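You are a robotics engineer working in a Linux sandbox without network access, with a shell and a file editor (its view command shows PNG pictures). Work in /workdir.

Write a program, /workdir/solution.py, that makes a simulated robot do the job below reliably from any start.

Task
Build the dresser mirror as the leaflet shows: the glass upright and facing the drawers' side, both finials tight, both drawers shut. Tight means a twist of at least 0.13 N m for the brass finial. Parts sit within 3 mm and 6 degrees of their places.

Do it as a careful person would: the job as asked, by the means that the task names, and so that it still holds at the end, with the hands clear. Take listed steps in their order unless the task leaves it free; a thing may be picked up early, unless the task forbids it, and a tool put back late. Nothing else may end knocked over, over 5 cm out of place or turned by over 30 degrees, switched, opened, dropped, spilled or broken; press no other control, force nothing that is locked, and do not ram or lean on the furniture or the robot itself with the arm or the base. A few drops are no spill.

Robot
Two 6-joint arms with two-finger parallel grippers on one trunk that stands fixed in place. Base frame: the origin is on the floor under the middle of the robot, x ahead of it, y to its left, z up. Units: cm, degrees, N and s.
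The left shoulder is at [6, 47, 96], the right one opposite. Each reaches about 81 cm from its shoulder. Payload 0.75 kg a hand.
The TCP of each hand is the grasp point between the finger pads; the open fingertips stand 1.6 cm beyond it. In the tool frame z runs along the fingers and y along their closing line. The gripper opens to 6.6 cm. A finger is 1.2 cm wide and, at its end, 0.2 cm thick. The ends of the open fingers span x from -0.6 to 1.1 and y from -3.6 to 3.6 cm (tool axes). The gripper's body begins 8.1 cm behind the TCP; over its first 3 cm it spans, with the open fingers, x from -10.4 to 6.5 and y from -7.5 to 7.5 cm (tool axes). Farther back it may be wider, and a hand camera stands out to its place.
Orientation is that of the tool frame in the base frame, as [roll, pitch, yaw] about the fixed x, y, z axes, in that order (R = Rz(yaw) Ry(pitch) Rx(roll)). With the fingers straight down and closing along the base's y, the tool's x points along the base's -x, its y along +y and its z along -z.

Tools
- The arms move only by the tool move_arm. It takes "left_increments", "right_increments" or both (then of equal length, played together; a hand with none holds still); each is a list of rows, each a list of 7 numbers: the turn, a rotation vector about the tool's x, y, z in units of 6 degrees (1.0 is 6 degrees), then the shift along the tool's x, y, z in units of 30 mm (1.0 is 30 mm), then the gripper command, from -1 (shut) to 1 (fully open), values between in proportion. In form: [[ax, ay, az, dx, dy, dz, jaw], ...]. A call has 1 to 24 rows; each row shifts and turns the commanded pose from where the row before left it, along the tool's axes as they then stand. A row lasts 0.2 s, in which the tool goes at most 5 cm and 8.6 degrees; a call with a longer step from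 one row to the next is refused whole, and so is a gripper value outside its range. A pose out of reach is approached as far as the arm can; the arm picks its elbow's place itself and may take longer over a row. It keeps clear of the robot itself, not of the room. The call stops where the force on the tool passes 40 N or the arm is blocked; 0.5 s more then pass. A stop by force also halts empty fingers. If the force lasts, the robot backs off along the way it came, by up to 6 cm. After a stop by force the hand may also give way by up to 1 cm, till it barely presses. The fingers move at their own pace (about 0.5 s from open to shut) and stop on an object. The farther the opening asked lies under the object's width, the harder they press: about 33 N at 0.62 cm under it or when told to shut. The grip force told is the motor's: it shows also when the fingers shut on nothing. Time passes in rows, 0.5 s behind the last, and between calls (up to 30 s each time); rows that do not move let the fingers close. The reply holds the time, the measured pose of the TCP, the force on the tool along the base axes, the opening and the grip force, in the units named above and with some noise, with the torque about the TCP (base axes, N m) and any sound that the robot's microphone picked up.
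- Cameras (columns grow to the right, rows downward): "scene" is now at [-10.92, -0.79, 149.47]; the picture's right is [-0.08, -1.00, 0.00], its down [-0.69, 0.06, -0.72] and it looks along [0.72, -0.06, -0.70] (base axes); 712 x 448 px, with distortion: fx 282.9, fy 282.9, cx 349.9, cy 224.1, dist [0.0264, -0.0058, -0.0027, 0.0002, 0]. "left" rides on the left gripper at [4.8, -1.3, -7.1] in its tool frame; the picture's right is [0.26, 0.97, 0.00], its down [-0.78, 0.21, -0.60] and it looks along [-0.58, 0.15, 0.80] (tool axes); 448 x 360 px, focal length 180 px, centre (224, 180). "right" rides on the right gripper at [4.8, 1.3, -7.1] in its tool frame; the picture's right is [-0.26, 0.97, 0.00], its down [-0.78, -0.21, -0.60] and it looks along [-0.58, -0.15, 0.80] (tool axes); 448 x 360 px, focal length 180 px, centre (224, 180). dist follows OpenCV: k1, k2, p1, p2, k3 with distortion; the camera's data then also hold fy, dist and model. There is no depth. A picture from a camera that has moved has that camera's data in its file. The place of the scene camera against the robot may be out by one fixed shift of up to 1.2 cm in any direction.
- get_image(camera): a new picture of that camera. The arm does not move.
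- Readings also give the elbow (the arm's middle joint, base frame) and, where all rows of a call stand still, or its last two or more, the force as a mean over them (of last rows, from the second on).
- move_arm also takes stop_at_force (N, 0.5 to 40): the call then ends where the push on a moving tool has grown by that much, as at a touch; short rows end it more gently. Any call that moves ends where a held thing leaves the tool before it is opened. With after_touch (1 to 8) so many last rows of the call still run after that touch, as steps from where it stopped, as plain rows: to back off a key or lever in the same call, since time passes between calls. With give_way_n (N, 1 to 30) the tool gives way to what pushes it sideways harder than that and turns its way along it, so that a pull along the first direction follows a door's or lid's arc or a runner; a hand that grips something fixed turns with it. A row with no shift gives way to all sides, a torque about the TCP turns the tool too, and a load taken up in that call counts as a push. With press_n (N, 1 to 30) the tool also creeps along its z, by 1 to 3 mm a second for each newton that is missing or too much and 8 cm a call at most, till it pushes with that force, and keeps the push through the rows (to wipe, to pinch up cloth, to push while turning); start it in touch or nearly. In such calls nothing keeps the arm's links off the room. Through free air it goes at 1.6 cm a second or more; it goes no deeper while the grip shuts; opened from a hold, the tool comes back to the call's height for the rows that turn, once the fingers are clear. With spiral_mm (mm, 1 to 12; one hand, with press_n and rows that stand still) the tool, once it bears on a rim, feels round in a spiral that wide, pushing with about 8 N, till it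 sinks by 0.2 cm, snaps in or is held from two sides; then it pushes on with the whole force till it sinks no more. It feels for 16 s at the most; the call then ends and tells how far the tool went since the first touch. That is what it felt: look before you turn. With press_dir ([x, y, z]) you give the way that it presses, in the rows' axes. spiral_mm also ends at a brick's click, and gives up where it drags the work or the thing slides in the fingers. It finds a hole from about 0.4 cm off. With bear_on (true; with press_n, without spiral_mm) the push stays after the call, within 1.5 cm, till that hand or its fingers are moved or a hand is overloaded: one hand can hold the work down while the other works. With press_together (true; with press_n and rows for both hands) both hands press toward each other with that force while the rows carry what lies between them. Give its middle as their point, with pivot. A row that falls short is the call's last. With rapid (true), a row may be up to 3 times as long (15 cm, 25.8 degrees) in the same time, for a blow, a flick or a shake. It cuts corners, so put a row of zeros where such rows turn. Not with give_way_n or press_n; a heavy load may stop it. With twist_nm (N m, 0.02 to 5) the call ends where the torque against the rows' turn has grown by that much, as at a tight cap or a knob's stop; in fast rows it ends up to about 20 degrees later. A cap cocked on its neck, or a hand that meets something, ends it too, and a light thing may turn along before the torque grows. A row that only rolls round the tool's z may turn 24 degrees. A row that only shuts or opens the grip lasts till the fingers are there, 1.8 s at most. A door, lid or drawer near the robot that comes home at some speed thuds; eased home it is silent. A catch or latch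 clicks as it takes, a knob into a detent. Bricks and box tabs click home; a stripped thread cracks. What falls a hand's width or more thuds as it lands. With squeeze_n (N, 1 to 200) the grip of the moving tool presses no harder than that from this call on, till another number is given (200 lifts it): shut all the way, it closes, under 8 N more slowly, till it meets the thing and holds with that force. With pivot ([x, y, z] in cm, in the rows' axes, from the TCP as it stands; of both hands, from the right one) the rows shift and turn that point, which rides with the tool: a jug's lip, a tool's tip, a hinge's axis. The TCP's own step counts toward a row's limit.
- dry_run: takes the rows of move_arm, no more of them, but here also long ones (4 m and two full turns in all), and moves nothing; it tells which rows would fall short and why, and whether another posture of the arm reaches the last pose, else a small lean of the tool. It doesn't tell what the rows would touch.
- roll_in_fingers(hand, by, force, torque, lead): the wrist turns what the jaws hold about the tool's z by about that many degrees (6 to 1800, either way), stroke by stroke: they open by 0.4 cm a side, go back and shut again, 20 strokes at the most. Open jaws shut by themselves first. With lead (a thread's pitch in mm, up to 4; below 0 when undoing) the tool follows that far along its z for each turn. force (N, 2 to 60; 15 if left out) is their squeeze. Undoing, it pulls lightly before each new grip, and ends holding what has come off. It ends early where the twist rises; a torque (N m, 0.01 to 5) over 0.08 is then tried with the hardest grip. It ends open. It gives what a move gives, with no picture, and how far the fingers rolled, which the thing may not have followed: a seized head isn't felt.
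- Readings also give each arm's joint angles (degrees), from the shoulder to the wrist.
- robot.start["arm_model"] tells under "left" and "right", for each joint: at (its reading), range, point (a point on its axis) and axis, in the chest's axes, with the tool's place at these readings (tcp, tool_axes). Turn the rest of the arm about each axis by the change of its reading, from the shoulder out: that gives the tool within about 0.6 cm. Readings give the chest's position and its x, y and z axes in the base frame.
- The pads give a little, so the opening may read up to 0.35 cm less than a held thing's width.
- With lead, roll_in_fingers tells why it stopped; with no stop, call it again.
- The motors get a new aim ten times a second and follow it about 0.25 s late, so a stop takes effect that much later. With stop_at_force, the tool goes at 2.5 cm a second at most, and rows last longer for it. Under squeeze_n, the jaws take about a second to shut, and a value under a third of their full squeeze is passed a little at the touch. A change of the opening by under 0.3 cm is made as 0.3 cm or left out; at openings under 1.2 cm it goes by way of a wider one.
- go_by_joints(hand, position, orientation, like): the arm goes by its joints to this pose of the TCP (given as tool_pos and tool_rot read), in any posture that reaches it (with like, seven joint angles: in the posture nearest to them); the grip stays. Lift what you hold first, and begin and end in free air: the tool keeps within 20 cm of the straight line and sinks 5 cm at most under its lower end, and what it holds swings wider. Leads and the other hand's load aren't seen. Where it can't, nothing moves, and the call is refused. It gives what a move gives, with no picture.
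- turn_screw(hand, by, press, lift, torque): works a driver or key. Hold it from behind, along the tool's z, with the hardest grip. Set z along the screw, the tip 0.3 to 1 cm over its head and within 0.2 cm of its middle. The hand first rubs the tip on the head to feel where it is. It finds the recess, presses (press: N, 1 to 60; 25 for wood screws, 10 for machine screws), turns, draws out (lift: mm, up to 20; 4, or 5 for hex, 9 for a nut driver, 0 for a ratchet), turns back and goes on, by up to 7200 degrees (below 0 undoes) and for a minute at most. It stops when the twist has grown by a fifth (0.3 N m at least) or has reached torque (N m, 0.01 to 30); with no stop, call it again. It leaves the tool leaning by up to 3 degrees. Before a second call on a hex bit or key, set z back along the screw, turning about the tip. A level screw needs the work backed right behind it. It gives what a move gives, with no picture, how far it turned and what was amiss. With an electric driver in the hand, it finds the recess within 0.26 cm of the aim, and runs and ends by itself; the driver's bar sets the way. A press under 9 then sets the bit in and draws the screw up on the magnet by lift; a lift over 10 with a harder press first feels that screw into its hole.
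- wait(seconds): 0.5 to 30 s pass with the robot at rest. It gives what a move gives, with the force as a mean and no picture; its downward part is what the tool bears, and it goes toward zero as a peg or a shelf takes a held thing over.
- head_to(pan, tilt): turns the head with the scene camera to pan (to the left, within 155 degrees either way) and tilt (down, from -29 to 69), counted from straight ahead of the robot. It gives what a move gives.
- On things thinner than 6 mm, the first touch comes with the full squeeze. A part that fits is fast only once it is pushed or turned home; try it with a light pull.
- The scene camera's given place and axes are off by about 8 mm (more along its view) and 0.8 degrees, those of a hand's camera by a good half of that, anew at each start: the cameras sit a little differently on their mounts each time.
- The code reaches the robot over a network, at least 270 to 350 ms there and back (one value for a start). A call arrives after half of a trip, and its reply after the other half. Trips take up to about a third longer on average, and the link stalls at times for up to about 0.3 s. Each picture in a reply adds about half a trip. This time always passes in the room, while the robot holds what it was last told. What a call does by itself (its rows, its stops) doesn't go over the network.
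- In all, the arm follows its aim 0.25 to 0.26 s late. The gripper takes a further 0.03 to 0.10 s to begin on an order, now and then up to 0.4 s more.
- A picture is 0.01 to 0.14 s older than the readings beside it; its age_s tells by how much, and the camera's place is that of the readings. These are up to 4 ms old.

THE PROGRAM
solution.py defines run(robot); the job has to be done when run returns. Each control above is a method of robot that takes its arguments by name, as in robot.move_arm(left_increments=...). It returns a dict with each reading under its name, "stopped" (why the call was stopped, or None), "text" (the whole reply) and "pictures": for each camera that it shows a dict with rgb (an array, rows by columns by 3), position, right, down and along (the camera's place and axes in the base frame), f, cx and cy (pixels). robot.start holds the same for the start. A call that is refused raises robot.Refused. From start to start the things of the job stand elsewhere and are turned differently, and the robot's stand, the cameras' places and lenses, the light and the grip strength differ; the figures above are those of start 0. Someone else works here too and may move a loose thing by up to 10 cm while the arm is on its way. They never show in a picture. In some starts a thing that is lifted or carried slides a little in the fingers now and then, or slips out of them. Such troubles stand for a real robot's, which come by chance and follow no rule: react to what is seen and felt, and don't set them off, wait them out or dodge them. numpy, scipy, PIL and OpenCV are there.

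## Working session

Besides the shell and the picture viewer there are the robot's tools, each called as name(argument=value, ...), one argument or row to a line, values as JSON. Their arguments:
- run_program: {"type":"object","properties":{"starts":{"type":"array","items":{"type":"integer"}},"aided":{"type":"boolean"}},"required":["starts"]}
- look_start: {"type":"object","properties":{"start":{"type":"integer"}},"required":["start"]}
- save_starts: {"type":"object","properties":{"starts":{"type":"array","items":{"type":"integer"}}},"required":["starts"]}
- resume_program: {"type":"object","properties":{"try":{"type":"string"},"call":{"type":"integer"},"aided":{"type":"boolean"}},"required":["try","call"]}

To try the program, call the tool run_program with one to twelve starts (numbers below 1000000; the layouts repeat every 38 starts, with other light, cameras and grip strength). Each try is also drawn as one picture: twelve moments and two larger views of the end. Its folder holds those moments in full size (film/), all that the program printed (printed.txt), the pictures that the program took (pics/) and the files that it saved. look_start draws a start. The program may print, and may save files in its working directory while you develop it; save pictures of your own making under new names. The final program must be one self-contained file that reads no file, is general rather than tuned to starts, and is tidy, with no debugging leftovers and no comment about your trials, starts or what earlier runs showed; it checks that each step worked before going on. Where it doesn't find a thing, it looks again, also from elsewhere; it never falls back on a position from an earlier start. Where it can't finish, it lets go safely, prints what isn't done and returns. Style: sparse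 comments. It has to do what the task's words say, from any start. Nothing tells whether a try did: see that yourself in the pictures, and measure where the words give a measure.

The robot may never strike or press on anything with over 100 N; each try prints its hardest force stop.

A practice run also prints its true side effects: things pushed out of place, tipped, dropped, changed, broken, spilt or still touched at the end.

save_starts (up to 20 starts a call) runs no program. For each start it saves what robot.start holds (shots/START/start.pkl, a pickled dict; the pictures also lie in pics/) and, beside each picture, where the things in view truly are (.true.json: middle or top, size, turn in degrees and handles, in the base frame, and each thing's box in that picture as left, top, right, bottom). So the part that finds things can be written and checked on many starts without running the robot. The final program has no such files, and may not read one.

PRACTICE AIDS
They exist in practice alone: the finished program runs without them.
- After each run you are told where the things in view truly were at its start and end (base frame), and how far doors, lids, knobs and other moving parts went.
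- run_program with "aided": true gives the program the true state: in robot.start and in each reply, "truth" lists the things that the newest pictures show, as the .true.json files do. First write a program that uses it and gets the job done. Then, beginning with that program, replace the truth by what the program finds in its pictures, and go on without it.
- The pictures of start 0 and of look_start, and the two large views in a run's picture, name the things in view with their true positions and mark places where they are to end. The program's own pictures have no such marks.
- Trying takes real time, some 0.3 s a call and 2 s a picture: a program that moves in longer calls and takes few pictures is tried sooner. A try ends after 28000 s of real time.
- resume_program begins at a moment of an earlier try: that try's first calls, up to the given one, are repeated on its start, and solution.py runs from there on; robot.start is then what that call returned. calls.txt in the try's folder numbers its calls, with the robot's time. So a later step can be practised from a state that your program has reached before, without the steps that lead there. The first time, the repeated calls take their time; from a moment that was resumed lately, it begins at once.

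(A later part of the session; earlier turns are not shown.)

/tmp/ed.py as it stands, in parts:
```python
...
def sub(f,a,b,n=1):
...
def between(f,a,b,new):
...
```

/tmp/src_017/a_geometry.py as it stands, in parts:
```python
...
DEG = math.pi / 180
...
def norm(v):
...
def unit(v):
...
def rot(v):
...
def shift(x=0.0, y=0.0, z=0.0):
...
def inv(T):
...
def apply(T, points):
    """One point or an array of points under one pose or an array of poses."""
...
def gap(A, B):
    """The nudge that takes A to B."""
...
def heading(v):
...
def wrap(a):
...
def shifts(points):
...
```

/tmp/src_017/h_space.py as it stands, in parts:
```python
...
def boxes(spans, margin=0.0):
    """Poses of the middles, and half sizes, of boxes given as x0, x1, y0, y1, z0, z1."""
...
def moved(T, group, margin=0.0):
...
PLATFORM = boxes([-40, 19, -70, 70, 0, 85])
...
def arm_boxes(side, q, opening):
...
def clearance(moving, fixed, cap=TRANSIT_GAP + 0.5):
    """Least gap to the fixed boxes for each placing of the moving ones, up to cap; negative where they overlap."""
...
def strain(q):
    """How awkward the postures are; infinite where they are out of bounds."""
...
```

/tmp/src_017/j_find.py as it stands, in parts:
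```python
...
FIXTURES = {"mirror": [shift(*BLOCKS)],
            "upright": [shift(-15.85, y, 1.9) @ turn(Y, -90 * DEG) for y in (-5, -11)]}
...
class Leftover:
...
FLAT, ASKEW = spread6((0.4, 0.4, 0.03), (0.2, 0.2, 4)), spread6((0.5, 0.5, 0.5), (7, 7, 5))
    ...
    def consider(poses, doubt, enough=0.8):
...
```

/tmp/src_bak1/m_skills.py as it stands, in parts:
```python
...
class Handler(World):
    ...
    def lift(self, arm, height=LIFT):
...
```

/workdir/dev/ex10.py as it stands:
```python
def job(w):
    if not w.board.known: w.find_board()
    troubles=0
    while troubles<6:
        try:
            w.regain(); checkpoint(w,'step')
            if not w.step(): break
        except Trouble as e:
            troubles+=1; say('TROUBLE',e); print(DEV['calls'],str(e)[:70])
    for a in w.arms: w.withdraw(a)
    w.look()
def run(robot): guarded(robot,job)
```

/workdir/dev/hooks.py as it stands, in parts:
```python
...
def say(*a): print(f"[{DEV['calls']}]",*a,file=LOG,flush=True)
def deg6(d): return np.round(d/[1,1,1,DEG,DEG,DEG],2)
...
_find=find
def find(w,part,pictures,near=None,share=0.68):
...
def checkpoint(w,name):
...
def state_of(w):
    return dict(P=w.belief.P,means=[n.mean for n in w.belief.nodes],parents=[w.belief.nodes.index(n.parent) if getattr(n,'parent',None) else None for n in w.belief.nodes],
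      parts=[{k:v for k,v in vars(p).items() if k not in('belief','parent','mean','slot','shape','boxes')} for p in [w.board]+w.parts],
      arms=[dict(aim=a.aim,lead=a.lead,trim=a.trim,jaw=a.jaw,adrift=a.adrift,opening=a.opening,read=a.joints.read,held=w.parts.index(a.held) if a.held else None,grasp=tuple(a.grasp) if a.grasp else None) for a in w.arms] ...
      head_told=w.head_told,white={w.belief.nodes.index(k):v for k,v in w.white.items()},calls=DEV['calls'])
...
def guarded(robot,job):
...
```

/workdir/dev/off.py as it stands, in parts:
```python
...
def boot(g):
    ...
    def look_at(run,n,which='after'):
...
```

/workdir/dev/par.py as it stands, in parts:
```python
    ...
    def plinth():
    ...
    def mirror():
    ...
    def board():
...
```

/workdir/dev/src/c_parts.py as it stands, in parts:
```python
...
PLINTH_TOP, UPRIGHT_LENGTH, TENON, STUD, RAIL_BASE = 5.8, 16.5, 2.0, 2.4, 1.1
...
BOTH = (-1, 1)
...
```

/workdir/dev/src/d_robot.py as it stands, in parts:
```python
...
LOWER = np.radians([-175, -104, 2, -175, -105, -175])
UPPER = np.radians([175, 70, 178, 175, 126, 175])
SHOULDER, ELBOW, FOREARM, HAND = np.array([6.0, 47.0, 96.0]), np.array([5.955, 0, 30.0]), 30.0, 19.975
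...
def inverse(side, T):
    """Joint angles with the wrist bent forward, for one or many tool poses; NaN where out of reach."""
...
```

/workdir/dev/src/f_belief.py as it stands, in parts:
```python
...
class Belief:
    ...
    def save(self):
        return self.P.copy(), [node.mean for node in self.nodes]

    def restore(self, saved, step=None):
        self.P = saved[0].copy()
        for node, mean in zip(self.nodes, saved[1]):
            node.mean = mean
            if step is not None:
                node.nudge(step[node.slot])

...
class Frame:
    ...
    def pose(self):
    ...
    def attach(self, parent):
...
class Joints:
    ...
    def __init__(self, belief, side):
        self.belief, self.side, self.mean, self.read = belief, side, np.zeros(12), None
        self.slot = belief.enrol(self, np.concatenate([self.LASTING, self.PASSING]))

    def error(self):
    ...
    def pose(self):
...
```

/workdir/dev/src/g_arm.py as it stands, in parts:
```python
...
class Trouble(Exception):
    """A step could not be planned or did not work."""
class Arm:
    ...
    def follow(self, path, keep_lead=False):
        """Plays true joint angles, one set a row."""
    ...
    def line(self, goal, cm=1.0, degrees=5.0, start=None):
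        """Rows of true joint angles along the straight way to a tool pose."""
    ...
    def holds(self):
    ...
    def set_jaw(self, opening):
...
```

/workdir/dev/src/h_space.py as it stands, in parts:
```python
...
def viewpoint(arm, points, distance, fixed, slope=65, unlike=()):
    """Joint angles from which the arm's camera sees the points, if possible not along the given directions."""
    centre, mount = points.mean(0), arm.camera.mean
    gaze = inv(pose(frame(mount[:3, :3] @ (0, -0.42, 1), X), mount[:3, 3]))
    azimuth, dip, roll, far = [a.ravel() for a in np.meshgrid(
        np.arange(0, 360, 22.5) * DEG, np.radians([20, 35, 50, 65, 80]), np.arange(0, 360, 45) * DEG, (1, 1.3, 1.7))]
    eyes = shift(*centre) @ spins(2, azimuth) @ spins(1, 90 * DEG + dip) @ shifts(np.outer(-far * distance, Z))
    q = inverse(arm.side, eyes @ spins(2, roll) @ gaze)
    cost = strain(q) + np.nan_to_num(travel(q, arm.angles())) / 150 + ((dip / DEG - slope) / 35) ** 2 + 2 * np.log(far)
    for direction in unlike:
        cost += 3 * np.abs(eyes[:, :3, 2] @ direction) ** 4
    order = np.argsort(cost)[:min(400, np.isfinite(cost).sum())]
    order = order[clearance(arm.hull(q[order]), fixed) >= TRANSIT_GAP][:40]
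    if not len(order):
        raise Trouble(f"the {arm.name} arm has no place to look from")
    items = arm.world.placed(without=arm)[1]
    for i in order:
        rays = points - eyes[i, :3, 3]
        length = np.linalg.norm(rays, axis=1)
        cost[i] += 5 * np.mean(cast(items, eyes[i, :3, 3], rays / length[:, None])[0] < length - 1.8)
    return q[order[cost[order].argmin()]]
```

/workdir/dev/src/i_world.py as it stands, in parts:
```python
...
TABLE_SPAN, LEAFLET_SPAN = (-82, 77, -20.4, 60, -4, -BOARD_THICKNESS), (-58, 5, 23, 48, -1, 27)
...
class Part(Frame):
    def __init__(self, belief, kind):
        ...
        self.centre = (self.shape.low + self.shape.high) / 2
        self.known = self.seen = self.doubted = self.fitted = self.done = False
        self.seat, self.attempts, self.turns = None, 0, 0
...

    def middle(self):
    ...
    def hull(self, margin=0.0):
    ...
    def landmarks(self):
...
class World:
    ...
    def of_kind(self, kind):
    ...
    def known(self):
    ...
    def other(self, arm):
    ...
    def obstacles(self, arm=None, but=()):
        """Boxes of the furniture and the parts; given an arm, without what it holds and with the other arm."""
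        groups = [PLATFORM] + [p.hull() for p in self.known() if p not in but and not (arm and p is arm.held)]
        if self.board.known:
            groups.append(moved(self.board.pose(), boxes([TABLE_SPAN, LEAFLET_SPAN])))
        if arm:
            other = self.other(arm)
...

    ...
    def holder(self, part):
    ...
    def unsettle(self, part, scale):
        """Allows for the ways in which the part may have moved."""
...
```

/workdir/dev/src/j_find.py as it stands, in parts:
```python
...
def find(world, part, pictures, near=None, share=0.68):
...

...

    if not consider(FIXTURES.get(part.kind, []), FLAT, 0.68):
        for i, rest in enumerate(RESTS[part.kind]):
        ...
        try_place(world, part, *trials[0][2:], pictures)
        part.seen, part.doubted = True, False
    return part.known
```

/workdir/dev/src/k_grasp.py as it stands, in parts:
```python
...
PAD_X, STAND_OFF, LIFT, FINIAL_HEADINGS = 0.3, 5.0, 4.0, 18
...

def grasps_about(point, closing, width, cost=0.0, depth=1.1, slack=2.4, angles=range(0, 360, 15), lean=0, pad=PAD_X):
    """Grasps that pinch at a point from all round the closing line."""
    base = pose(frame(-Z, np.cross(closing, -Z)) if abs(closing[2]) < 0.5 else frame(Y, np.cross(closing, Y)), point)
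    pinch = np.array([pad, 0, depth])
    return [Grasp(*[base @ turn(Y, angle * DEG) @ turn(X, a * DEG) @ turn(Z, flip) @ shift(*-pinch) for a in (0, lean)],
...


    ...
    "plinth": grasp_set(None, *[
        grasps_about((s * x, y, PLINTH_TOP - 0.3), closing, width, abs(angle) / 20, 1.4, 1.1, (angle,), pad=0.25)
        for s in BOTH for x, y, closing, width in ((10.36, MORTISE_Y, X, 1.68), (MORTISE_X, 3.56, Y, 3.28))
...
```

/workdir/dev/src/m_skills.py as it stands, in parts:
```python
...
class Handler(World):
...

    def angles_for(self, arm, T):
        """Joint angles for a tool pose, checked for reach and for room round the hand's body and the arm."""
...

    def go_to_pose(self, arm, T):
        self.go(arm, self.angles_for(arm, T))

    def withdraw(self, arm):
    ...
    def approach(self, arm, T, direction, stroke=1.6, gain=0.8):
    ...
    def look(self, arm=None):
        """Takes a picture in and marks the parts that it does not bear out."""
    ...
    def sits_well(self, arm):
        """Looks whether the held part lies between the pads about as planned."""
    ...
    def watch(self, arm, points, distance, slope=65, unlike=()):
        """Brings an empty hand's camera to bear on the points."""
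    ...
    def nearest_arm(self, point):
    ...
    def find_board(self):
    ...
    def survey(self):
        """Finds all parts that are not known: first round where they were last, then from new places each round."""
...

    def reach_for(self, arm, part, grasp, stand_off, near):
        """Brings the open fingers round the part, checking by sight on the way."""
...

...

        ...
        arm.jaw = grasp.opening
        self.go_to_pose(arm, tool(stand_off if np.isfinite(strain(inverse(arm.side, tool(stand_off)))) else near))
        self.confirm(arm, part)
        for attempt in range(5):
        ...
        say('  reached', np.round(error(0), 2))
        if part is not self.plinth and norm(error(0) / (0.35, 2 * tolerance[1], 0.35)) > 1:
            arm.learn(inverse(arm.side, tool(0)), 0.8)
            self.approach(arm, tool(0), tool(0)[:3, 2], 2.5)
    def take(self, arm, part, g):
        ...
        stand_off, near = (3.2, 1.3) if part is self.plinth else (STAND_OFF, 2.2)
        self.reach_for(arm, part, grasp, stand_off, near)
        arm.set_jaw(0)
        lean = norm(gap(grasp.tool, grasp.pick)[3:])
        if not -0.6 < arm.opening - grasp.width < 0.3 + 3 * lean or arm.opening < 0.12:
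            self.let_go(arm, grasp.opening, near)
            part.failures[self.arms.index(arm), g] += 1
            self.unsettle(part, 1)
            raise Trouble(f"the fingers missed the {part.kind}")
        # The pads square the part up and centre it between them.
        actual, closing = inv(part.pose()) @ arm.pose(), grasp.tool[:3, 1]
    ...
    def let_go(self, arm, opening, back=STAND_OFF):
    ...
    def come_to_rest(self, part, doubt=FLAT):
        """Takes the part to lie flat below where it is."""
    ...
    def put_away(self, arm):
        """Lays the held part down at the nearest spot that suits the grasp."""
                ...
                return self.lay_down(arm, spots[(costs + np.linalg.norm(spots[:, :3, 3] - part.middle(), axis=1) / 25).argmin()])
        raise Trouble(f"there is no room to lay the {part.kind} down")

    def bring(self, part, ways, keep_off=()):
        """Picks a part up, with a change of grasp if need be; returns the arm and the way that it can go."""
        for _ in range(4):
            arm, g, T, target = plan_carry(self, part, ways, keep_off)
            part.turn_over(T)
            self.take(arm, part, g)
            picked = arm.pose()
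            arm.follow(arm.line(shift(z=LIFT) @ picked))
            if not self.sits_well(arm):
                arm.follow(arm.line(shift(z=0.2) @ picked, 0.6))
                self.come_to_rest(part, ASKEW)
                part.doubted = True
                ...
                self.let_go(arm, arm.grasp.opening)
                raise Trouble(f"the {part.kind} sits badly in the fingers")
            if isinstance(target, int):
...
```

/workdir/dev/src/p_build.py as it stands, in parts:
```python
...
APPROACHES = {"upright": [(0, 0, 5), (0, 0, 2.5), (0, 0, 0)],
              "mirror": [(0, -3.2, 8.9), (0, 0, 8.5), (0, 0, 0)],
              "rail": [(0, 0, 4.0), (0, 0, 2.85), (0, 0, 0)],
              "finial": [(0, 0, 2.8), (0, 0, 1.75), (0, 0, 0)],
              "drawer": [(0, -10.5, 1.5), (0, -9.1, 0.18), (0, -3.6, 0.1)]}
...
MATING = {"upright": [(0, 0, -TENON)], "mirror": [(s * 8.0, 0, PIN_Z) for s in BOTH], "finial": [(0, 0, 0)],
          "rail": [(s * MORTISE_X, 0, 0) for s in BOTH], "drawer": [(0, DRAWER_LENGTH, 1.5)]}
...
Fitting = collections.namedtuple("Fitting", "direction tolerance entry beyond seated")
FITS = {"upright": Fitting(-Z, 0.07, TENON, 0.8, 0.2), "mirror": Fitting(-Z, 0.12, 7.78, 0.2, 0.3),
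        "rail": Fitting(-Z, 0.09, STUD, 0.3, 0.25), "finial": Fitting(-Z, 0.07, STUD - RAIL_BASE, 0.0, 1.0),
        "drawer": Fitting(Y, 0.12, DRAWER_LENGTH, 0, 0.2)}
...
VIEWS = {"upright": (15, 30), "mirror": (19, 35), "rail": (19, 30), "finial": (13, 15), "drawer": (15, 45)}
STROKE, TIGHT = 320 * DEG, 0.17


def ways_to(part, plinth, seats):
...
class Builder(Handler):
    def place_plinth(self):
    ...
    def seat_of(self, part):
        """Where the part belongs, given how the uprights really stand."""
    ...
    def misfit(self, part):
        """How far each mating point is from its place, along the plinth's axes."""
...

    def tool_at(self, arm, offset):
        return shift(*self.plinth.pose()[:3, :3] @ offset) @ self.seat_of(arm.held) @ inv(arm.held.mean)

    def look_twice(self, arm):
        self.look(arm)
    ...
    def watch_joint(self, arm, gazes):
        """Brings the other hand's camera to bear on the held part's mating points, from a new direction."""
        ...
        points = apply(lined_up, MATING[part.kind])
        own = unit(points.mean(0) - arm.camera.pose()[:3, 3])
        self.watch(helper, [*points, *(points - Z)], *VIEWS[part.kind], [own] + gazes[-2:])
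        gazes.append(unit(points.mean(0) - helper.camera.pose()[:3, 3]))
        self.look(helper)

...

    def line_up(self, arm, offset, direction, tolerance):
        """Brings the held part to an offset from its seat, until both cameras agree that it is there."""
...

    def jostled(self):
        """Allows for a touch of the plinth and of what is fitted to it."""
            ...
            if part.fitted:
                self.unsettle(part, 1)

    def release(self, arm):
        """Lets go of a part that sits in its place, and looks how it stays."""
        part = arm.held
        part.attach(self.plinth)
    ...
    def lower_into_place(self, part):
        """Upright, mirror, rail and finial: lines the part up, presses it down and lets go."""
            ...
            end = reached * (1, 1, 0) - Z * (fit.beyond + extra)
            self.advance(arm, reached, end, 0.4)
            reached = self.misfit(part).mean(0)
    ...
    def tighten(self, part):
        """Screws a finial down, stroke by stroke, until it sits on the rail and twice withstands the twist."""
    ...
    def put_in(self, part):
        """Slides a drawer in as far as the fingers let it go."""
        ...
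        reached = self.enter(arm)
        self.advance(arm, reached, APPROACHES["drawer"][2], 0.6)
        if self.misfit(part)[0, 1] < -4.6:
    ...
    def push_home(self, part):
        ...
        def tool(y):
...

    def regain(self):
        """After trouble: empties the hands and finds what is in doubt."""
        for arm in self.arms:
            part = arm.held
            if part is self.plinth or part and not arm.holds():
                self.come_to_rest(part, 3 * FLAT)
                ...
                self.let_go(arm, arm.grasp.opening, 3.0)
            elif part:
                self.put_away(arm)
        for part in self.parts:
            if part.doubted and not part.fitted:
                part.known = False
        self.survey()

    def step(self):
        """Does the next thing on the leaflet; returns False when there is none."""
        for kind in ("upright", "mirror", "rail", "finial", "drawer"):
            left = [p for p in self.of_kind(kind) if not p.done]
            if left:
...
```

View /tmp/m.png

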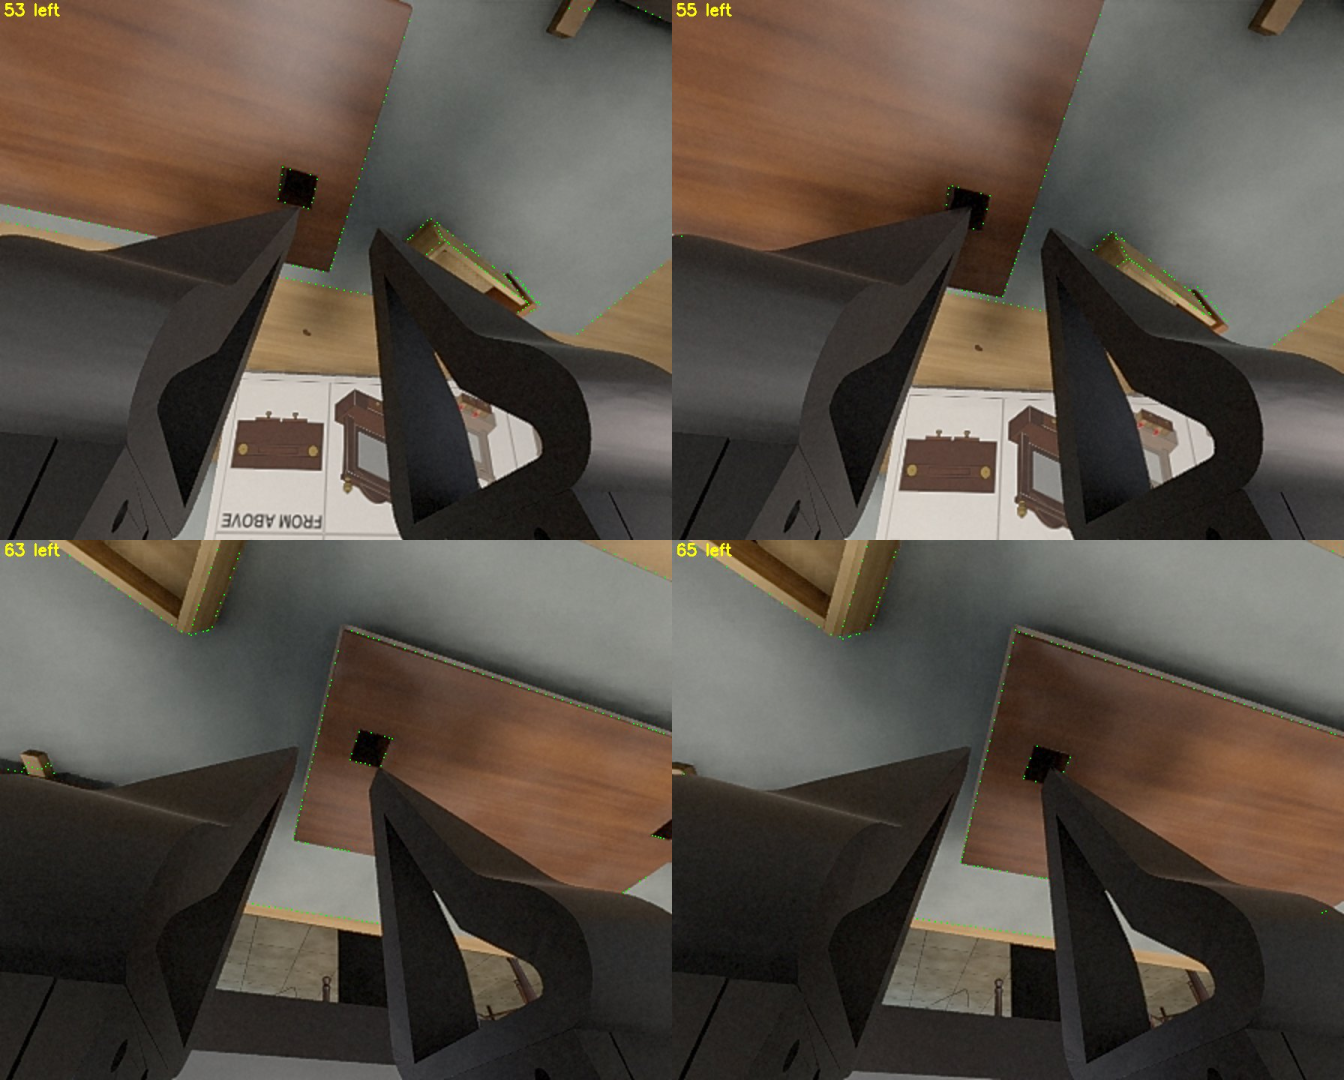

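```bash
cd /workdir/runs; python3 - <<'P'
import glob,re
for f in sorted(glob.glob('01[4-8]*/log.txt')):
    L=open(f).read().split('\n'); g=None
    for i,l in enumerate(L):
        if '] slide' in l and " [] [" in l: g=re.findall(r"\('(\w+)', (?:np.int64\()?(\d+)",l)[0]
        if g and 'near' in l: near=l.split('near')[1]
        if g and 'reached' in l: r=l.split('reached')[1]
        if g and 'jaw' in l: print(f[:12],g,near,r,l.split('->')[1][:10]); g=None
P
```

```text
Traceback (most recent call last):
  File "<stdin>", line 8, in <module>
NameError: name 'near' is not defined
```

```bash
cd /workdir/runs; python3 - <<'P'
import glob,re
for f in sorted(glob.glob('01[4-8]*/log.txt')):
    L=open(f).read().split('\n'); g=None; near=r=''
    for i,l in enumerate(L):
        if '] slide' in l and " [] [" in l: g=re.findall(r"\('(\w+)', (?:np.int64\()?(\d+)",l)[0]
        if g and ' near' in l: near=l.split('near')[1]
        if g and 'reached' in l: r=l.split('reached')[1]
        if g and 'jaw' in l: print(f[:12],g,near,r,l.split('->')[1][:10]); g=None
P
```

```text
014_start0/l ('left', '41')    1.63 33.7
014_start0/l ('right', '28')    1.63 33.8
014_start0/l ('left', '0')    1.63 33.1
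014_start0/l ('right', '29')    0.0 25.7 
014_start1/l ('right', '32')    1.66 28.2
014_start1/l ('left', '0')    0.0 22.0 
014_start1/l ('left', '1')    1.66 28.4
014_start13/ ('right', '36')    1.65 24.1
014_start13/ ('left', '0')    1.65 23.8
014_start26/ ('left', '22')    3.25 32.3
014_start26/ ('left', '0')    1.65 32.9
014_start26/ ('left', '0')    1.65 32.9
014_start26/ ('left', '0')    0.0 26.0 
014_start26/ ('left', '1')    1.65 33.0
014_start26/ ('left', '1')    1.65 33.2
014_start26/ ('left', '1')    1.65 33.0
014_start26/ ('left', '1')    0.0 25.2 
014_start26/ ('left', '14')    0.0 25.3 
014_start26/ ('left', '15')    3.25 33.2
016_start1/l ('right', '32')  [ 0.07 -0.02 -0.06]  [-0.07  0.03  0.01]  1.66 28.0
016_start26/ ('left', '22')  [ 0.06 -0.06  0.03]  [ 0.09 -0.08 -0.16]  3.25 33.5
018_start13/ ('right', '32')  [0.03 0.05 0.11]  [-0.05  0.09  0.01]  1.65 23.9
018_start2/l ('left', '0')  [-0.06 -0.06  0.03]  [ 0.02  0.07 -0.13]  1.63 32.9
018_start20/ ('left', '1')  [-0.04 -0.01 -0.  ]  [ 0.1   0.08 -0.44]  0.0 25.4 
018_start20/ ('left', '0')  [-0.04 -0.05 -0.14]  [ 0.08 -0.01 -0.36]  0.0 25.7 
018_start20/ ('left', '5')  [ 0.04 -0.02 -0.01]  [-0.02  0.17  0.04]  1.63 33.6
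018_start26/ ('left', '22')  [ 0.1  -0.04 -0.01]  [ 0.14  0.06 -0.07]  3.25 32.5
018_start31/ ('left', '1')  [-0.1   0.07  0.02]  [ 0.04 -0.06 -0.01]  1.63 32.5
018_start7/l ('left', '9')  [-0.02  0.13 -0.03]  [-0.05 -0.19 -0.08]  1.65 24.8
```

```bash
cd /workdir/dev; cp -r src /tmp/src_019; cat > /tmp/e.py <<'P'
exec(open('/tmp/ed.py').read())
# belief: parents are saved too
sub('f_belief.py','''        return self.P.copy(), [node.mean for node in self.nodes]
''','''        return self.P.copy(), [(node.parent, node.mean) for node in self.nodes]
''')
sub('f_belief.py','''        for node, mean in zip(self.nodes, saved[1]):
            node.mean = mean
''','''        for node, (parent, mean) in zip(self.nodes, saved[1]):
            node.parent, node.mean = parent, mean
''')
sub('f_belief.py','''self.belief, self.side, self.mean, self.read = belief, side, np.zeros(12), None''','''self.belief, self.side, self.mean, self.parent, self.read = belief, side, np.zeros(12), None, None''')
# viewpoints
sub('h_space.py','''"""Joint angles from which the arm's camera sees the points, if possible not along the given directions."""''',
 '''"""Joint angles from which the arm's camera sees the points. unlike: headings to shun, each with its weight."""''')
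sub('h_space.py','''    for direction in unlike:
        cost += 3 * np.abs(eyes[:, :3, 2] @ direction) ** 4
''','''    for shunned, weight in unlike:
        cost += weight * np.cos(azimuth - shunned) ** 2
''')
# ghosts stay obstacles
sub('i_world.py','''groups = [PLATFORM] + [p.hull() for p in self.known() if p not in but and not (arm and p is arm.held)]
        if self.board.known:
            groups.append(moved(self.board.pose(), boxes([TABLE_SPAN, LEAFLET_SPAN])))''',
'''groups = [PLATFORM] + [p.hull() for p in self.parts if p.seen and p not in but and not (arm and p is arm.held)]
        if self.board.known:
            groups += [self.board.hull(), moved(self.board.pose(), boxes([TABLE_SPAN, LEAFLET_SPAN]))]''')
sub('k_grasp.py','(angle,), pad=0.25)','(angle,))')
sub('k_grasp.py',', lean=0, pad=PAD_X):',', lean=0):')
sub('k_grasp.py','np.array([pad, 0, depth])','np.array([PAD_X, 0, depth])')
# reach_for / take / lift
between('m_skills.py','    def angles_for(','    def go_to_pose','''    def has_room(self, arm, T):
        """Whether the arm reaches a tool pose with room round its links and the hand's body."""
        q = inverse(arm.side, T)
        if np.isnan(q).any() or (q < LOWER).any() or (q > UPPER).any():
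            return False
        poses, halves = arm_boxes(arm.side, q, 0)
        return clearance((poses[-6:], halves[-6:]), self.obstacles(arm)) > -0.4

    def angles_for(self, arm, T):
        if not self.has_room(arm, T):
            raise Trouble(f"the {arm.name} arm lacks reach or room")
        return inverse(arm.side, T)

''')
sub('m_skills.py','''        self.go_to_pose(arm, tool(stand_off if np.isfinite(strain(inverse(arm.side, tool(stand_off)))) else near))
''','''        easy = np.isfinite(strain(inverse(arm.side, tool(stand_off)))) and self.has_room(arm, tool(stand_off))
        self.go_to_pose(arm, tool(stand_off if easy else near))
''')
sub('m_skills.py','''        if part is not self.plinth and norm(error(0) / (0.35, 2 * tolerance[1], 0.35)) > 1:
''','''        if part is self.plinth:
            # A finger that stands on the mortise's rim is rubbed across until it drops in.
            for a, b in ((0, -0.45), (-0.45, 0.45)):
                if error(0)[2] < -0.25:
                    arm.follow(arm.line(tool(0) @ shift(b), 0.15, start=tool(0) @ shift(a)))
                    say('  rubbed', np.round(error(0), 2))
        elif norm(error(0) / (0.35, 2 * tolerance[1], 0.35)) > 1:
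''')
sub('m_skills.py','''        self.reach_for(arm, part, grasp, stand_off, near)
        arm.set_jaw(0)
''','''        attempt = self.arms.index(arm), g
        part.failures[attempt] += 1
        self.reach_for(arm, part, grasp, stand_off, near)
        arm.set_jaw(0)
''')
sub('m_skills.py','''            part.failures[self.arms.index(arm), g] += 1
            self.unsettle(part, 1)
            raise Trouble(f"the fingers missed the {part.kind}")
''','''            self.unsettle(part, 1)
            part.doubted = part is not self.plinth
            raise Trouble(f"the fingers missed the {part.kind}")
        part.failures[attempt] -= 1
''')
sub('m_skills.py','''    def bring(self''','''    def lift(self, arm):
        """Raises the held part; a mirror that binds between its blocks is rocked free. Returns whether it rose."""
        picked = last = arm.pose()
        if arm.held is self.mirror:
            halfway, sway = shift(z=LIFT / 2) @ picked, np.zeros(3)
            for _ in range(5):
                arm.follow(arm.line(shift(*sway) @ halfway, 0.3, start=last))
                last, lag = shift(*sway) @ halfway, halfway[:3, 3] - arm.pose()[:3, 3]
                say('  lag', np.round(lag, 2))
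                if lag[2] < 0.7:
                    break
                across = self.mirror.pose()[:3, 1]
                sway = -1.25 * sway if sway.any() else 0.7 * across * np.sign(lag @ across)
            else:
                return False
        arm.follow(arm.line(shift(z=LIFT) @ picked, start=last))
        return True

    def bring(self''')
sub('m_skills.py','''            arm.follow(arm.line(shift(z=LIFT) @ picked))
            if not self.sits_well(arm):
''','''            if not (self.lift(arm) and self.sits_well(arm)):
''')
sub('m_skills.py','''raise Trouble(f"the {part.kind} sits badly in the fingers")''','''raise Trouble(f"the {part.kind} does not come up well in the fingers")''')
# fitting
between('p_build.py','    def tool_at(','    def look_twice','''    def tool_at(self, arm, offset, tilt=np.zeros(3)):
        """The hand's pose for the held part at an offset from its seat, tilted about its first mating point."""
        R, seat = self.plinth.pose()[:3, :3], self.seat_of(arm.held)
        pivot = shift(*apply(seat, MATING[arm.held.kind][0]))
        return pose(rot(R @ tilt), R @ offset + pivot[:3, 3]) @ inv(pivot) @ seat @ inv(arm.held.mean)

''')
between('p_build.py','''        own = unit(points''','        self.look(helper)','''        # The holding hand's own camera tells least across its closing line.
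        blind = heading(arm.pose()[:3, 1]) + math.pi / 2
        self.watch(helper, [*points, *(points - Z)], *VIEWS[part.kind], [(blind, 4)] + [(g, 2) for g in gazes[-1:]])
        gazes.append(heading(points.mean(0) - helper.camera.pose()[:3, 3]))
        say('  gaze off blind', round(abs(wrap(2 * (gazes[-1] - blind))) / 2 / DEG))
''')
between('p_build.py','    def line_up(','    def jostled','''    def line_up(self, arm, offset, tilt, tolerance):
        """Brings the held part to an offset from its seat, until both cameras agree that it is there."""
        part = arm.held
        direction = self.plinth.pose()[:3, :3] @ FITS[part.kind].direction
        for attempt in range(7):
            self.approach(arm, self.tool_at(arm, offset, tilt), direction, gain=2 / (attempt + 2.5))
            if not attempt:
                self.look_twice(arm)
            say('  lined', np.round(self.misfit(part) - offset, 2).tolist())
            if np.linalg.norm((self.misfit(part) - offset) / tolerance, axis=1).max() < 0.8 + 0.1 * attempt:
                return

    def advance(self, arm, tools, cm, keep_lead=False):
        """Moves the held part where it may touch, and looks where it has got to."""
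        for start, end in zip(tools, tools[1:]):
            arm.follow(arm.line(end, cm, 1.5, start), keep_lead and start is tools[0])
            say('  felt', np.round(self.misfit(arm.held), 2).tolist())
        self.unsettle(self.plinth, 0.2)
        self.unsettle(arm.held, 0.5)
        self.look(self.other(arm))
        self.look(arm)
        say('  misfit', np.round(self.misfit(arm.held), 2).tolist())

    def corner_first(self, arm, attempt):
        """Offsets and tilts by which one corner of the tenon dips into the mortise and slides into its corner."""
        outward = (arm.pose()[:3, 3] - SHOULDER * (1, arm.side, 1)) @ self.plinth.pose()[:3, :3]
        ways = [[(along * corner + (TENON + height) * Z, np.cross(Z, corner) * degrees * DEG)
                 for along, height, degrees in ((-0.25, 0.5, 5), (-0.25, -0.25, 5), (0.3, -0.5, 5), (0.15, -0.9, 0))]
                for corner in sorted((x * X + y * Y for x in BOTH for y in BOTH), key=lambda c: -c @ outward)]
        ways = [way for way in ways if all(self.has_room(arm, self.tool_at(arm, *stop)) for stop in way)]
        return ways[attempt // 2 % len(ways)] if ways else None

    def enter(self, arm):
        """Starts the held part into its place; returns the offset that it has reached."""
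        part, fit, gazes = arm.held, FITS[arm.held.kind], []
        lined_up, direction = np.array(APPROACHES[part.kind][1]), fit.direction
        for attempt, wander in enumerate([(0, 0), (0, 0), (0, 0), (0, 1), (0, -1), (1, 0), (-1, 0)]):
            if attempt:
                arm.follow(arm.line(self.tool_at(arm, lined_up - direction)))
            for fitted in self.parts:
                if fitted.fitted:
                    self.unsettle(fitted, 0.3)
            if attempt < 3 or attempt == 5:
                self.watch_joint(arm, gazes)
            if part.kind == "mirror" and not attempt:
                self.approach(arm, self.tool_at(arm, (0, -2.4, 8.7)), -Z)
                self.look_twice(arm)
            start = lined_up + 1.2 * fit.tolerance * (wander @ np.eye(3)[direction == 0])
            straight = [(start, np.zeros(3)), (start + direction * (0.7 - start @ direction - fit.entry), np.zeros(3))]
            way = part.kind == "upright" and self.corner_first(arm, attempt) or straight
            self.line_up(arm, *way[0], np.where(direction == 0, fit.tolerance, 0.3))
            checkpoint(self, 'lined')
            self.advance(arm, [self.tool_at(arm, *stop) for stop in way], 0.25, keep_lead=True)
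            if (-self.misfit(part) @ direction).max() < fit.entry - 0.3:
                return self.misfit(part).mean(0)
        raise Trouble(f"the {part.kind} does not go into its place")

    def draw_out(self, arm):
        """Takes the held part straight back if it is some way into its place."""
        fit, offset = FITS[arm.held.kind], self.misfit(arm.held).mean(0)
        out = -offset @ fit.direction
        if norm(np.cross(offset, fit.direction)) < 1.5 and out < fit.entry + 1.5:
            back = self.plinth.pose()[:3, :3] @ fit.direction * (out - fit.entry - 1.5)
            arm.follow(arm.line(shift(*back) @ arm.pose(), 0.5))

''')
sub('p_build.py','''Fitting(-Z, 0.07, TENON, 0.8, 0.2), "mirror": Fitting(-Z, 0.12, 7.78, 0.2, 0.3)''','''Fitting(-Z, 0.13, TENON, 0.8, 0.25), "mirror": Fitting(-Z, 0.12, 7.78, 0.2, 0.6)''')
sub('p_build.py','''            self.advance(arm, reached, end, 0.4)''','''            self.advance(arm, [self.tool_at(arm, reached), self.tool_at(arm, end)], 0.4)''')
sub('p_build.py','''self.advance(arm, reached, APPROACHES["drawer"][2], 0.6)''','''self.advance(arm, [self.tool_at(arm, reached), self.tool_at(arm, APPROACHES["drawer"][2])], 0.6)''')
sub('p_build.py','''            elif part:
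                self.put_away(arm)
        for part in self.parts:
            if part.doubted and not part.fitted:
                part.known = False
        self.survey()
''','''            elif part:
                if part.seat is not None:
                    self.draw_out(arm)
                self.put_away(arm)
        for part in self.parts:
            if part.doubted and part.fitted:
                self.inspect(part)
            if part.doubted:
                part.known = part.fitted = part.done = False
        self.survey()
''')
sub('p_build.py','''    def regain(self):''','''    def inspect(self, part):
        """Looks at a fitted part from up to three sides, until a picture bears it out."""
        arm, gazes = self.nearest_arm(part.middle()), []
        self.withdraw(self.other(arm))
        for _ in range(3):
            self.unsettle(part, 1)
            self.watch(arm, part.landmarks(), 20, 35, gazes)
            gazes.append((heading(part.middle() - arm.camera.pose()[:3, 3]), 3))
            support = self.look(arm).support[part]
            say('  inspect', part.kind, support)
            part.doubted = support.amount < 15 or support.share < 0.58
            if not part.doubted:
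                return

    def regain(self):''')
sub('j_find.py','''    if not consider(FIXTURES.get(part.kind, []), FLAT, 0.68):''','''    seat = [] if part.seat is None else [inv(world.board.pose()) @ world.plinth.pose() @ part.seat]
    if not consider(FIXTURES.get(part.kind, []) + seat, FLAT, 0.68):''')
sub('j_find.py','''        part.seen, part.doubted = True, False
''','''        part.seen, part.doubted = True, False
        if seat and trials[0][2] is seat[0]:
            part.attach(world.plinth)
            part.fitted = True
''')
P
python3 /tmp/e.py; ./mk.sh ex10.py; cat off.py
```

```text
built
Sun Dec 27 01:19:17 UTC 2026
from lib import *
def boot(g):
    load(g); exec(open('/workdir/dev/hooks.py').read().replace("LOG=open('log.txt','w')","LOG=sys.stdout"),g)
    class Rb: start=None
    g['world_at']=lambda run,n: g['restore'](g['Builder'],Rb(),pickle.load(open(f'/workdir/runs/{run}/ck{n:04d}.pkl','rb')))
    def look_at(run,n,which='after'):
        import cv2
        d=pickle.load(open(f'/workdir/runs/{run}/l{n:04d}.pkl','rb')); w=g['restore'](g['Builder'],Rb(),pickle.loads(d[which])); T=d['told']
        p=g['Picture'](dict(rgb=cv2.imdecode(d['png'],1),f=d['f'],cx=d['centre'][0]+.5,cy=d['centre'][1]+.5,along=T[:3,2],right=T[:3,0],position=T[:3,3]))
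        for a in w.arms:
            for s,f in a.fingers.items(): f.mean=g['shift'](y=s*a.opening/2)
        p.camera=w.belief.nodes[d['camera']]; w.balance(p); p.d=d; return w,p
    g['look_at']=look_at
```

```bash
cd /workdir/dev; ./lg 018_start26 28 70 "  mv \|jaw" 190 | head -32; ./lg 018_start2 0 120 "  mv \|jaw\|look\|near\|reached\|sits" 150 | grep -i "finial" | head -12
```

```text
[31] look right pli:0.15/13 boa:0.96/127 rai:0.90/179 dra:0.78/176  pli err[ 0.  -0.3  0.1] t0
[31] plan finial right 11 cost 5.4 take 0.2 spot [ 50.25 -48.17  75.16]
[33] look right fin:0.03/124 boa:0.98/114 pli:0.84/122 upr:0.92/121 fin:0.97/116  pli err[-0.1 -0.1  0.1] t0
[33] find finial False [] [36.51 -2.52 76.11]  0.2s
[33] TROUBLE the finial is not where it was
[35] look head boa:0.93/427 pli:0.89/108 upr:0.81/136 upr:0.78/138 dra:0.85/101 dra:0.84/39 fin:0.90/44  pli err[-0.1 -0.1  0.1] t0
[36] look right boa:0.99/71 pli:0.95/314 upr:1.00/11 dra:0.98/79 fin:0.94/94  pli err[-0.  -0.1  0.1] t0
[36] find finial False [(25, 0.78), (21, 0.74), (21, 0.9)] [36.52 -2.52 76.12]  1.4s
[36] find finial True [(24, 0.76), (24, 0.8), (22, 0.8)] [41.69  2.96 76.43]  fin err[-0.4 -0.4  0.3] t90 1.5s
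[36] CHECKPOINT step None
[36] slide [-8.02  4.09  0.    3.12] [  7.  -11.5   0.    0. ] ['finial', 'finial'] [('left', np.int64(22), 45)]
[36] plan finial right 2 cost 4.2 take 0.2 spot [ 37.18 -40.01  74.  ]
[38] look right boa:1.00/84 pli:0.57/103 upr:0.91/38 upr:0.96/34 fin:0.77/51 fin:0.82/122  pli err[-0.  -0.2  0.1] t0
[40] look right boa:1.00/58 fin:0.71/65 fin:0.89/100  pli err[-0.  -0.2  0.1] t0
[40]   near [-0.   -0.08 -0.08]
[41]   reached [0.02 0.02 0.  ]
[45] TROUBLE the fingers missed the finial
[45] CHECKPOINT step 124.5
[45] slide [-8.01  4.07  0.    3.12] [  7.  -11.5   0.    0. ] ['finial', 'finial'] [('left', np.int64(22), 45)]
[45] plan finial left 2 cost 4.6 take 0.6 spot [58.95 58.05 74.02]
[50] look left boa:0.99/73 rai:0.94/71 fin:0.83/52 fin:0.90/116  pli err[ 0.  -0.2  0.1] t0
[52] look left boa:1.00/38 rai:0.99/38 fin:0.69/67 fin:0.87/123  pli err[ 0.  -0.2  0.1] t0
[52]   near [ 0.04  0.04 -0.13]
[53]   reached [-0.01 -0.1   0.03]
[57] TROUBLE the fingers missed the finial
[57] CHECKPOINT step 155.7
[57] slide [-8.01  4.07  0.    3.12] [  6.5 -11.5   0.    0. ] ['finial', 'finial'] [('left', np.int64(22), 45)]
[57] plan finial left 5 cost 4.8 take 0.8 spot [39.32 63.18 74.01]
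[60] look left upr:0.46/24 boa:0.59/121 pli:0.90/119 mir:0.91/53 upr:0.76/113 rai:0.87/180 fin:0.67/76 fin:0.92/132  pli err[ 0.  -0.2  0. ] t0
[62] look left boa:0.76/59 pli:0.85/120 mir:0.70/27 upr:0.80/73 rai:0.92/108 fin:0.65/96 fin:0.77/154  pli err[ 0.  -0.2  0.1] t0
[62]   near [0.08 0.05 0.06]
[63]   reached [ 0.04 -0.07  0.01]
[13] find finial True [(26, 0.87), (3, 0.71), (3, 0.65)] [ 32.35 -13.57  76.11]  fin err[-0.1 -0.3  0. ] t90 1.1s
[13] find finial False [(23, 0.69), (22, 0.76), (21, 0.74)] [47.15  4.56 76.76]  2.1s
[13] find finial True [(23, 0.71), (23, 0.7), (8, 0.79)] [ 31.79 -19.3   75.99]  fin err[-0.1 -0.5 -0.1] t90 1.9s
[50] plan finial right 7 cost 5.4 take 1.0 spot [ 52.36 -26.99  74.83]
```

```bash
cd /workdir/dev; cat > /tmp/t20.py <<'P'
import sys; sys.path.insert(0,'/workdir/dev')
from off import *
boot(globals())
import glob
for run,ns in (('018_start26',(36,38,40,50,52,60,62)),('018_start2',(52,54)),('018_start20',(35,37))):
  for n in ns:
    try: w,p=look_at(run,n)
    except FileNotFoundError: continue
    tr=[t for t in p.d['truth'] if 'finial' in t['name']]
    for f in w.of_kind('finial'):
        if not f.known or w.holder(f) or norm(f.middle()-p.camera.pose()[:3,3])>25: continue
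        ok=_find(w,f,[p],f.middle()); t=min(tr,key=lambda t:norm(f.middle()-t['centre']))
        print(run,n,ok,'d %.0f'%norm(f.middle()-p.camera.pose()[:3,3]),f.middle()-t['centre'],'yaw %.0f'%(heading(f.pose()[:3,2])/DEG),t['yaw'],[(round(t[0]),round(float(t[1]),2),'S' if t[2][2,2]>.7 else 'L') for t in w.trials[:5]])
P
OMP_NUM_THREADS=1 python3 /tmp/t20.py
```

```text
018_start26 38 True d 15 [-0.16 -0.09  0.  ] yaw -100 170.0 [(47, 0.91, 'L'), (45, 0.92, 'L'), (29, 0.65, 'S'), (28, 0.63, 'S'), (15, 0.52, 'S')]
018_start26 38 True d 16 [-0.22 -0.08 -0.  ] yaw 38 -51.0 [(59, 0.9, 'L'), (57, 0.93, 'L'), (22, 0.62, 'S'), (19, 0.63, 'S'), (18, 0.61, 'S')]
018_start26 40 True d 12 [-0.18 -0.1  -0.01] yaw -100 170.0 [(57, 0.94, 'L'), (54, 0.93, 'L'), (21, 0.71, 'S'), (17, 0.55, 'L'), (12, 0.57, 'L')]
018_start26 40 True d 14 [-0.27 -0.    0.04] yaw 39 -51.0 [(46, 0.91, 'L'), (43, 0.9, 'L'), (13, 0.52, 'L'), (12, 0.43, 'L'), (12, 0.41, 'L')]
018_start26 50 True d 14 [-0.07 -0.15 -0.13] yaw -111 159.0 [(40, 0.89, 'L'), (35, 0.88, 'L'), (20, 0.61, 'S'), (20, 0.62, 'S'), (13, 0.56, 'S')]
018_start26 50 True d 17 [-0.14 -0.17 -0.14] yaw 38 -51.0 [(45, 0.92, 'L'), (43, 0.91, 'L'), (13, 0.48, 'S'), (13, 0.47, 'S'), (12, 0.47, 'S')]
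018_start26 52 True d 12 [-0.07 -0.13 -0.28] yaw -112 159.0 [(56, 0.89, 'L'), (56, 0.89, 'L'), (55, 0.88, 'L'), (40, 0.76, 'L'), (20, 0.62, 'S')]
018_start26 52 True d 14 [-0.18 -0.1  -0.06] yaw 38 -51.0 [(51, 0.89, 'L'), (46, 0.88, 'L'), (45, 0.79, 'L'), (17, 0.54, 'L'), (14, 0.46, 'S')]
018_start26 60 True d 14 [ 0.17 -0.05 -0.07] yaw -65 159.0 [(25, 0.72, 'L'), (19, 0.7, 'L'), (15, 0.66, 'L'), (6, 0.56, 'L'), (2, 0.46, 'L')]
018_start26 60 True d 17 [ 0.1  -0.27 -0.11] yaw 56 -51.0 [(30, 0.74, 'L'), (26, 0.59, 'L'), (25, 0.62, 'L'), (20, 0.79, 'L'), (19, 0.58, 'L')]
018_start26 62 False d 11 [-0.05 -0.17 -0.17] yaw 165 159.0 [(16, 0.62, 'L'), (15, 0.68, 'L'), (15, 0.69, 'L'), (13, 0.63, 'L'), (12, 0.59, 'L')]
018_start26 62 False d 14 [-0.19 -0.11 -0.01] yaw 38 -51.0 [(25, 0.5, 'L'), (19, 0.54, 'L'), (14, 0.51, 'L'), (12, 0.51, 'L'), (10, 0.51, 'L')]
018_start20 35 True d 15 [ 0.51  0.1  -0.12] yaw 4 -85.0 [(23, 0.91, 'L'), (23, 0.9, 'L'), (11, 0.71, 'S'), (10, 0.72, 'S'), (9, 0.68, 'S')]
018_start20 35 True d 18 [ 0.56 -0.15 -0.21] yaw 104 15.0 [(18, 0.93, 'L'), (17, 0.9, 'L'), (8, 0.75, 'L'), (7, 0.72, 'L'), (4, 0.79, 'L')]
018_start20 37 True d 12 [ 0.51  0.14 -0.13] yaw 4 -85.0 [(42, 0.91, 'L'), (39, 0.9, 'L'), (10, 0.62, 'S'), (10, 0.66, 'S'), (6, 0.55, 'S')]
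018_start20 37 True d 15 [ 0.25 -0.11  0.6 ] yaw -160 15.0 [(9, 0.82, 'S'), (8, 0.81, 'S'), (7, 0.82, 'S'), (5, 0.78, 'S'), (4, 0.81, 'S')]
```

```bash
cd /workdir/dev; cat > /tmp/e.py <<'P'
exec(open('/tmp/ed.py').read())
sub('i_world.py','self.known = self.seen = self.doubted = self.fitted = self.done = False','self.known = self.seen = self.examined = self.doubted = self.fitted = self.done = False')
sub('j_find.py','part.seen, part.doubted = True, False','part.seen, part.examined, part.doubted = True, near is not None, False')
sub('m_skills.py','''    def reach_for(self''','''    def examine(self, part):
        """Seeks a part anew from near by; how a finial lies cannot be told from afar."""
        arm = self.nearest_arm(part.middle())
        self.withdraw(self.other(arm))
        self.watch(arm, part.landmarks(), 13, 65)
        self.unsettle(part, 3)
        if not find(self, part, [self.look(arm)], part.middle()):
            raise Trouble(f"the {part.kind} is not where it was")

    def reach_for(self''')
sub('m_skills.py','''        for _ in range(4):
            arm, g, T''','''        if part.kind == "finial" and not part.examined:
            self.examine(part)
        for _ in range(4):
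            arm, g, T''')
sub('m_skills.py','''        raise Trouble(f"there is no room to lay the {part.kind} down")
''','''        raise Trouble(f"there is no room to lay the {part.kind} down")

    def set_down(self, arm):
        """Last resort: lowers the held part until it meets something, and lets go there."""
        part, start = arm.held, arm.pose()
        drops = np.arange(0.5, 40, 0.5)
        room = clearance(moved(shifts(np.outer(drops, -Z)) @ part.pose(), part.boxes), self.obstacles(but=[part]))
        with contextlib.suppress(Trouble):
            arm.follow(arm.line(shift(z=-drops[np.argmax(room < 0)]) @ start, 0.5))
        self.come_to_rest(part, ASKEW)
        part.doubted = True
        self.let_go(arm, arm.grasp.opening)
''')
sub('p_build.py','''        """After trouble: empties the hands and finds what is in doubt."""
''','''        """After trouble: empties the hands and finds what is in doubt."""
        if not self.board.known:
            self.find_board()
''')
between('p_build.py','''        for arm in self.arms:
            part = arm.held
            if part is self.plinth or''','''        for part in self.parts:
            if part.doubted and part.fitted''','''        for arm in self.arms:
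            self.empty(arm)
''')
sub('p_build.py','''    def regain(self):''','''    def empty(self, arm):
        part = arm.held
        if part is self.plinth or part and not arm.holds():
            self.come_to_rest(part, 3 * FLAT)
            part.doubted = True
            self.let_go(arm, arm.grasp.opening, 3.0)
        elif part:
            try:
                if part.seat is not None:
                    self.draw_out(arm)
                self.put_away(arm)
            except Trouble:
                if arm.holds():
                    self.set_down(arm)
                self.empty(arm)

    def regain(self):''')
between('p_build.py','    def step(self):',None,'''    def check(self):
        """Looks the finished piece over from both sides, and takes back what is not right."""
        for arm in self.arms:
            self.withdraw(self.other(arm))
            self.watch(arm, np.vstack([p.middle() for p in self.parts]), 27, 35)
            self.jostled()
            self.look(arm)
        for arm in self.arms:
            self.withdraw(arm)
        self.look()
        for part in self.parts[1:]:
            off = gap(part.seat, part.mean)
            say('  final', part.kind, deg6(off), part.doubted)
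            part.done = not part.doubted and (part.kind != "drawer" or off[1] > -0.25)

    def step(self):
        """Does the next thing on the leaflet."""
        left = [p for p in self.parts[1:] if not p.done]
        part = min(left, key=lambda p: (ORDER.index(p.kind), not p.fitted, p.attempts, p.middle()[0]))
        part.attempts += 1
        for needed in (self.plinth, part):
            if not needed.known:
                raise Trouble(f"the {needed.kind} is not in sight")
        if not any(p.fitted for p in self.parts):
            self.place_plinth()
        if part.kind == "drawer":
            if not part.fitted:
                self.put_in(part)
            self.push_home(part)
        else:
            if not part.fitted:
                self.lower_into_place(part)
            if part.kind == "finial":
                self.tighten(part)
        part.done = True
        if len(left) == 1:
            self.check()

    def unfinished(self):
        return [p.kind for p in self.parts[1:] if not p.done]


def run(robot):
    builder, setbacks = Builder(robot), (Trouble, robot.Refused, ValueError, np.linalg.LinAlgError)
    for _ in range(MOST_STEPS):
        try:
            builder.regain()
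            checkpoint(builder, 'step')
            builder.step()
        except setbacks as setback:
            say('TROUBLE', setback if isinstance(setback, Trouble) else traceback.format_exc())
            print(f"Trying again: {setback}.")
        if not builder.unfinished():
            break
    for action, arm in itertools.product((builder.empty, builder.withdraw), builder.arms):
        with contextlib.suppress(*setbacks):
            action(arm)
    print("Not done: " + ", ".join(builder.unfinished()) if builder.unfinished() else "The dresser mirror is built.")
''')
sub('p_build.py','''STROKE, TIGHT = 320 * DEG, 0.17
''','''STROKE, TIGHT = 320 * DEG, 0.17
ORDER, MOST_STEPS = ("upright", "mirror", "rail", "finial", "drawer"), 16
''')
P
python3 /tmp/e.py; cat > ex10.py <<'P'
_run,_Builder=run,Builder
def run(robot):
    def job(w):
        global Builder
        Builder=lambda r:w
        _run(robot)
    guarded(robot,job)
P
sed -i 's/^      parts=\[{k:v for/      parts=[{k:v for/' hooks.py; ./mk.sh ex10.py
```

```text
built
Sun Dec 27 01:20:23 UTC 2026
```

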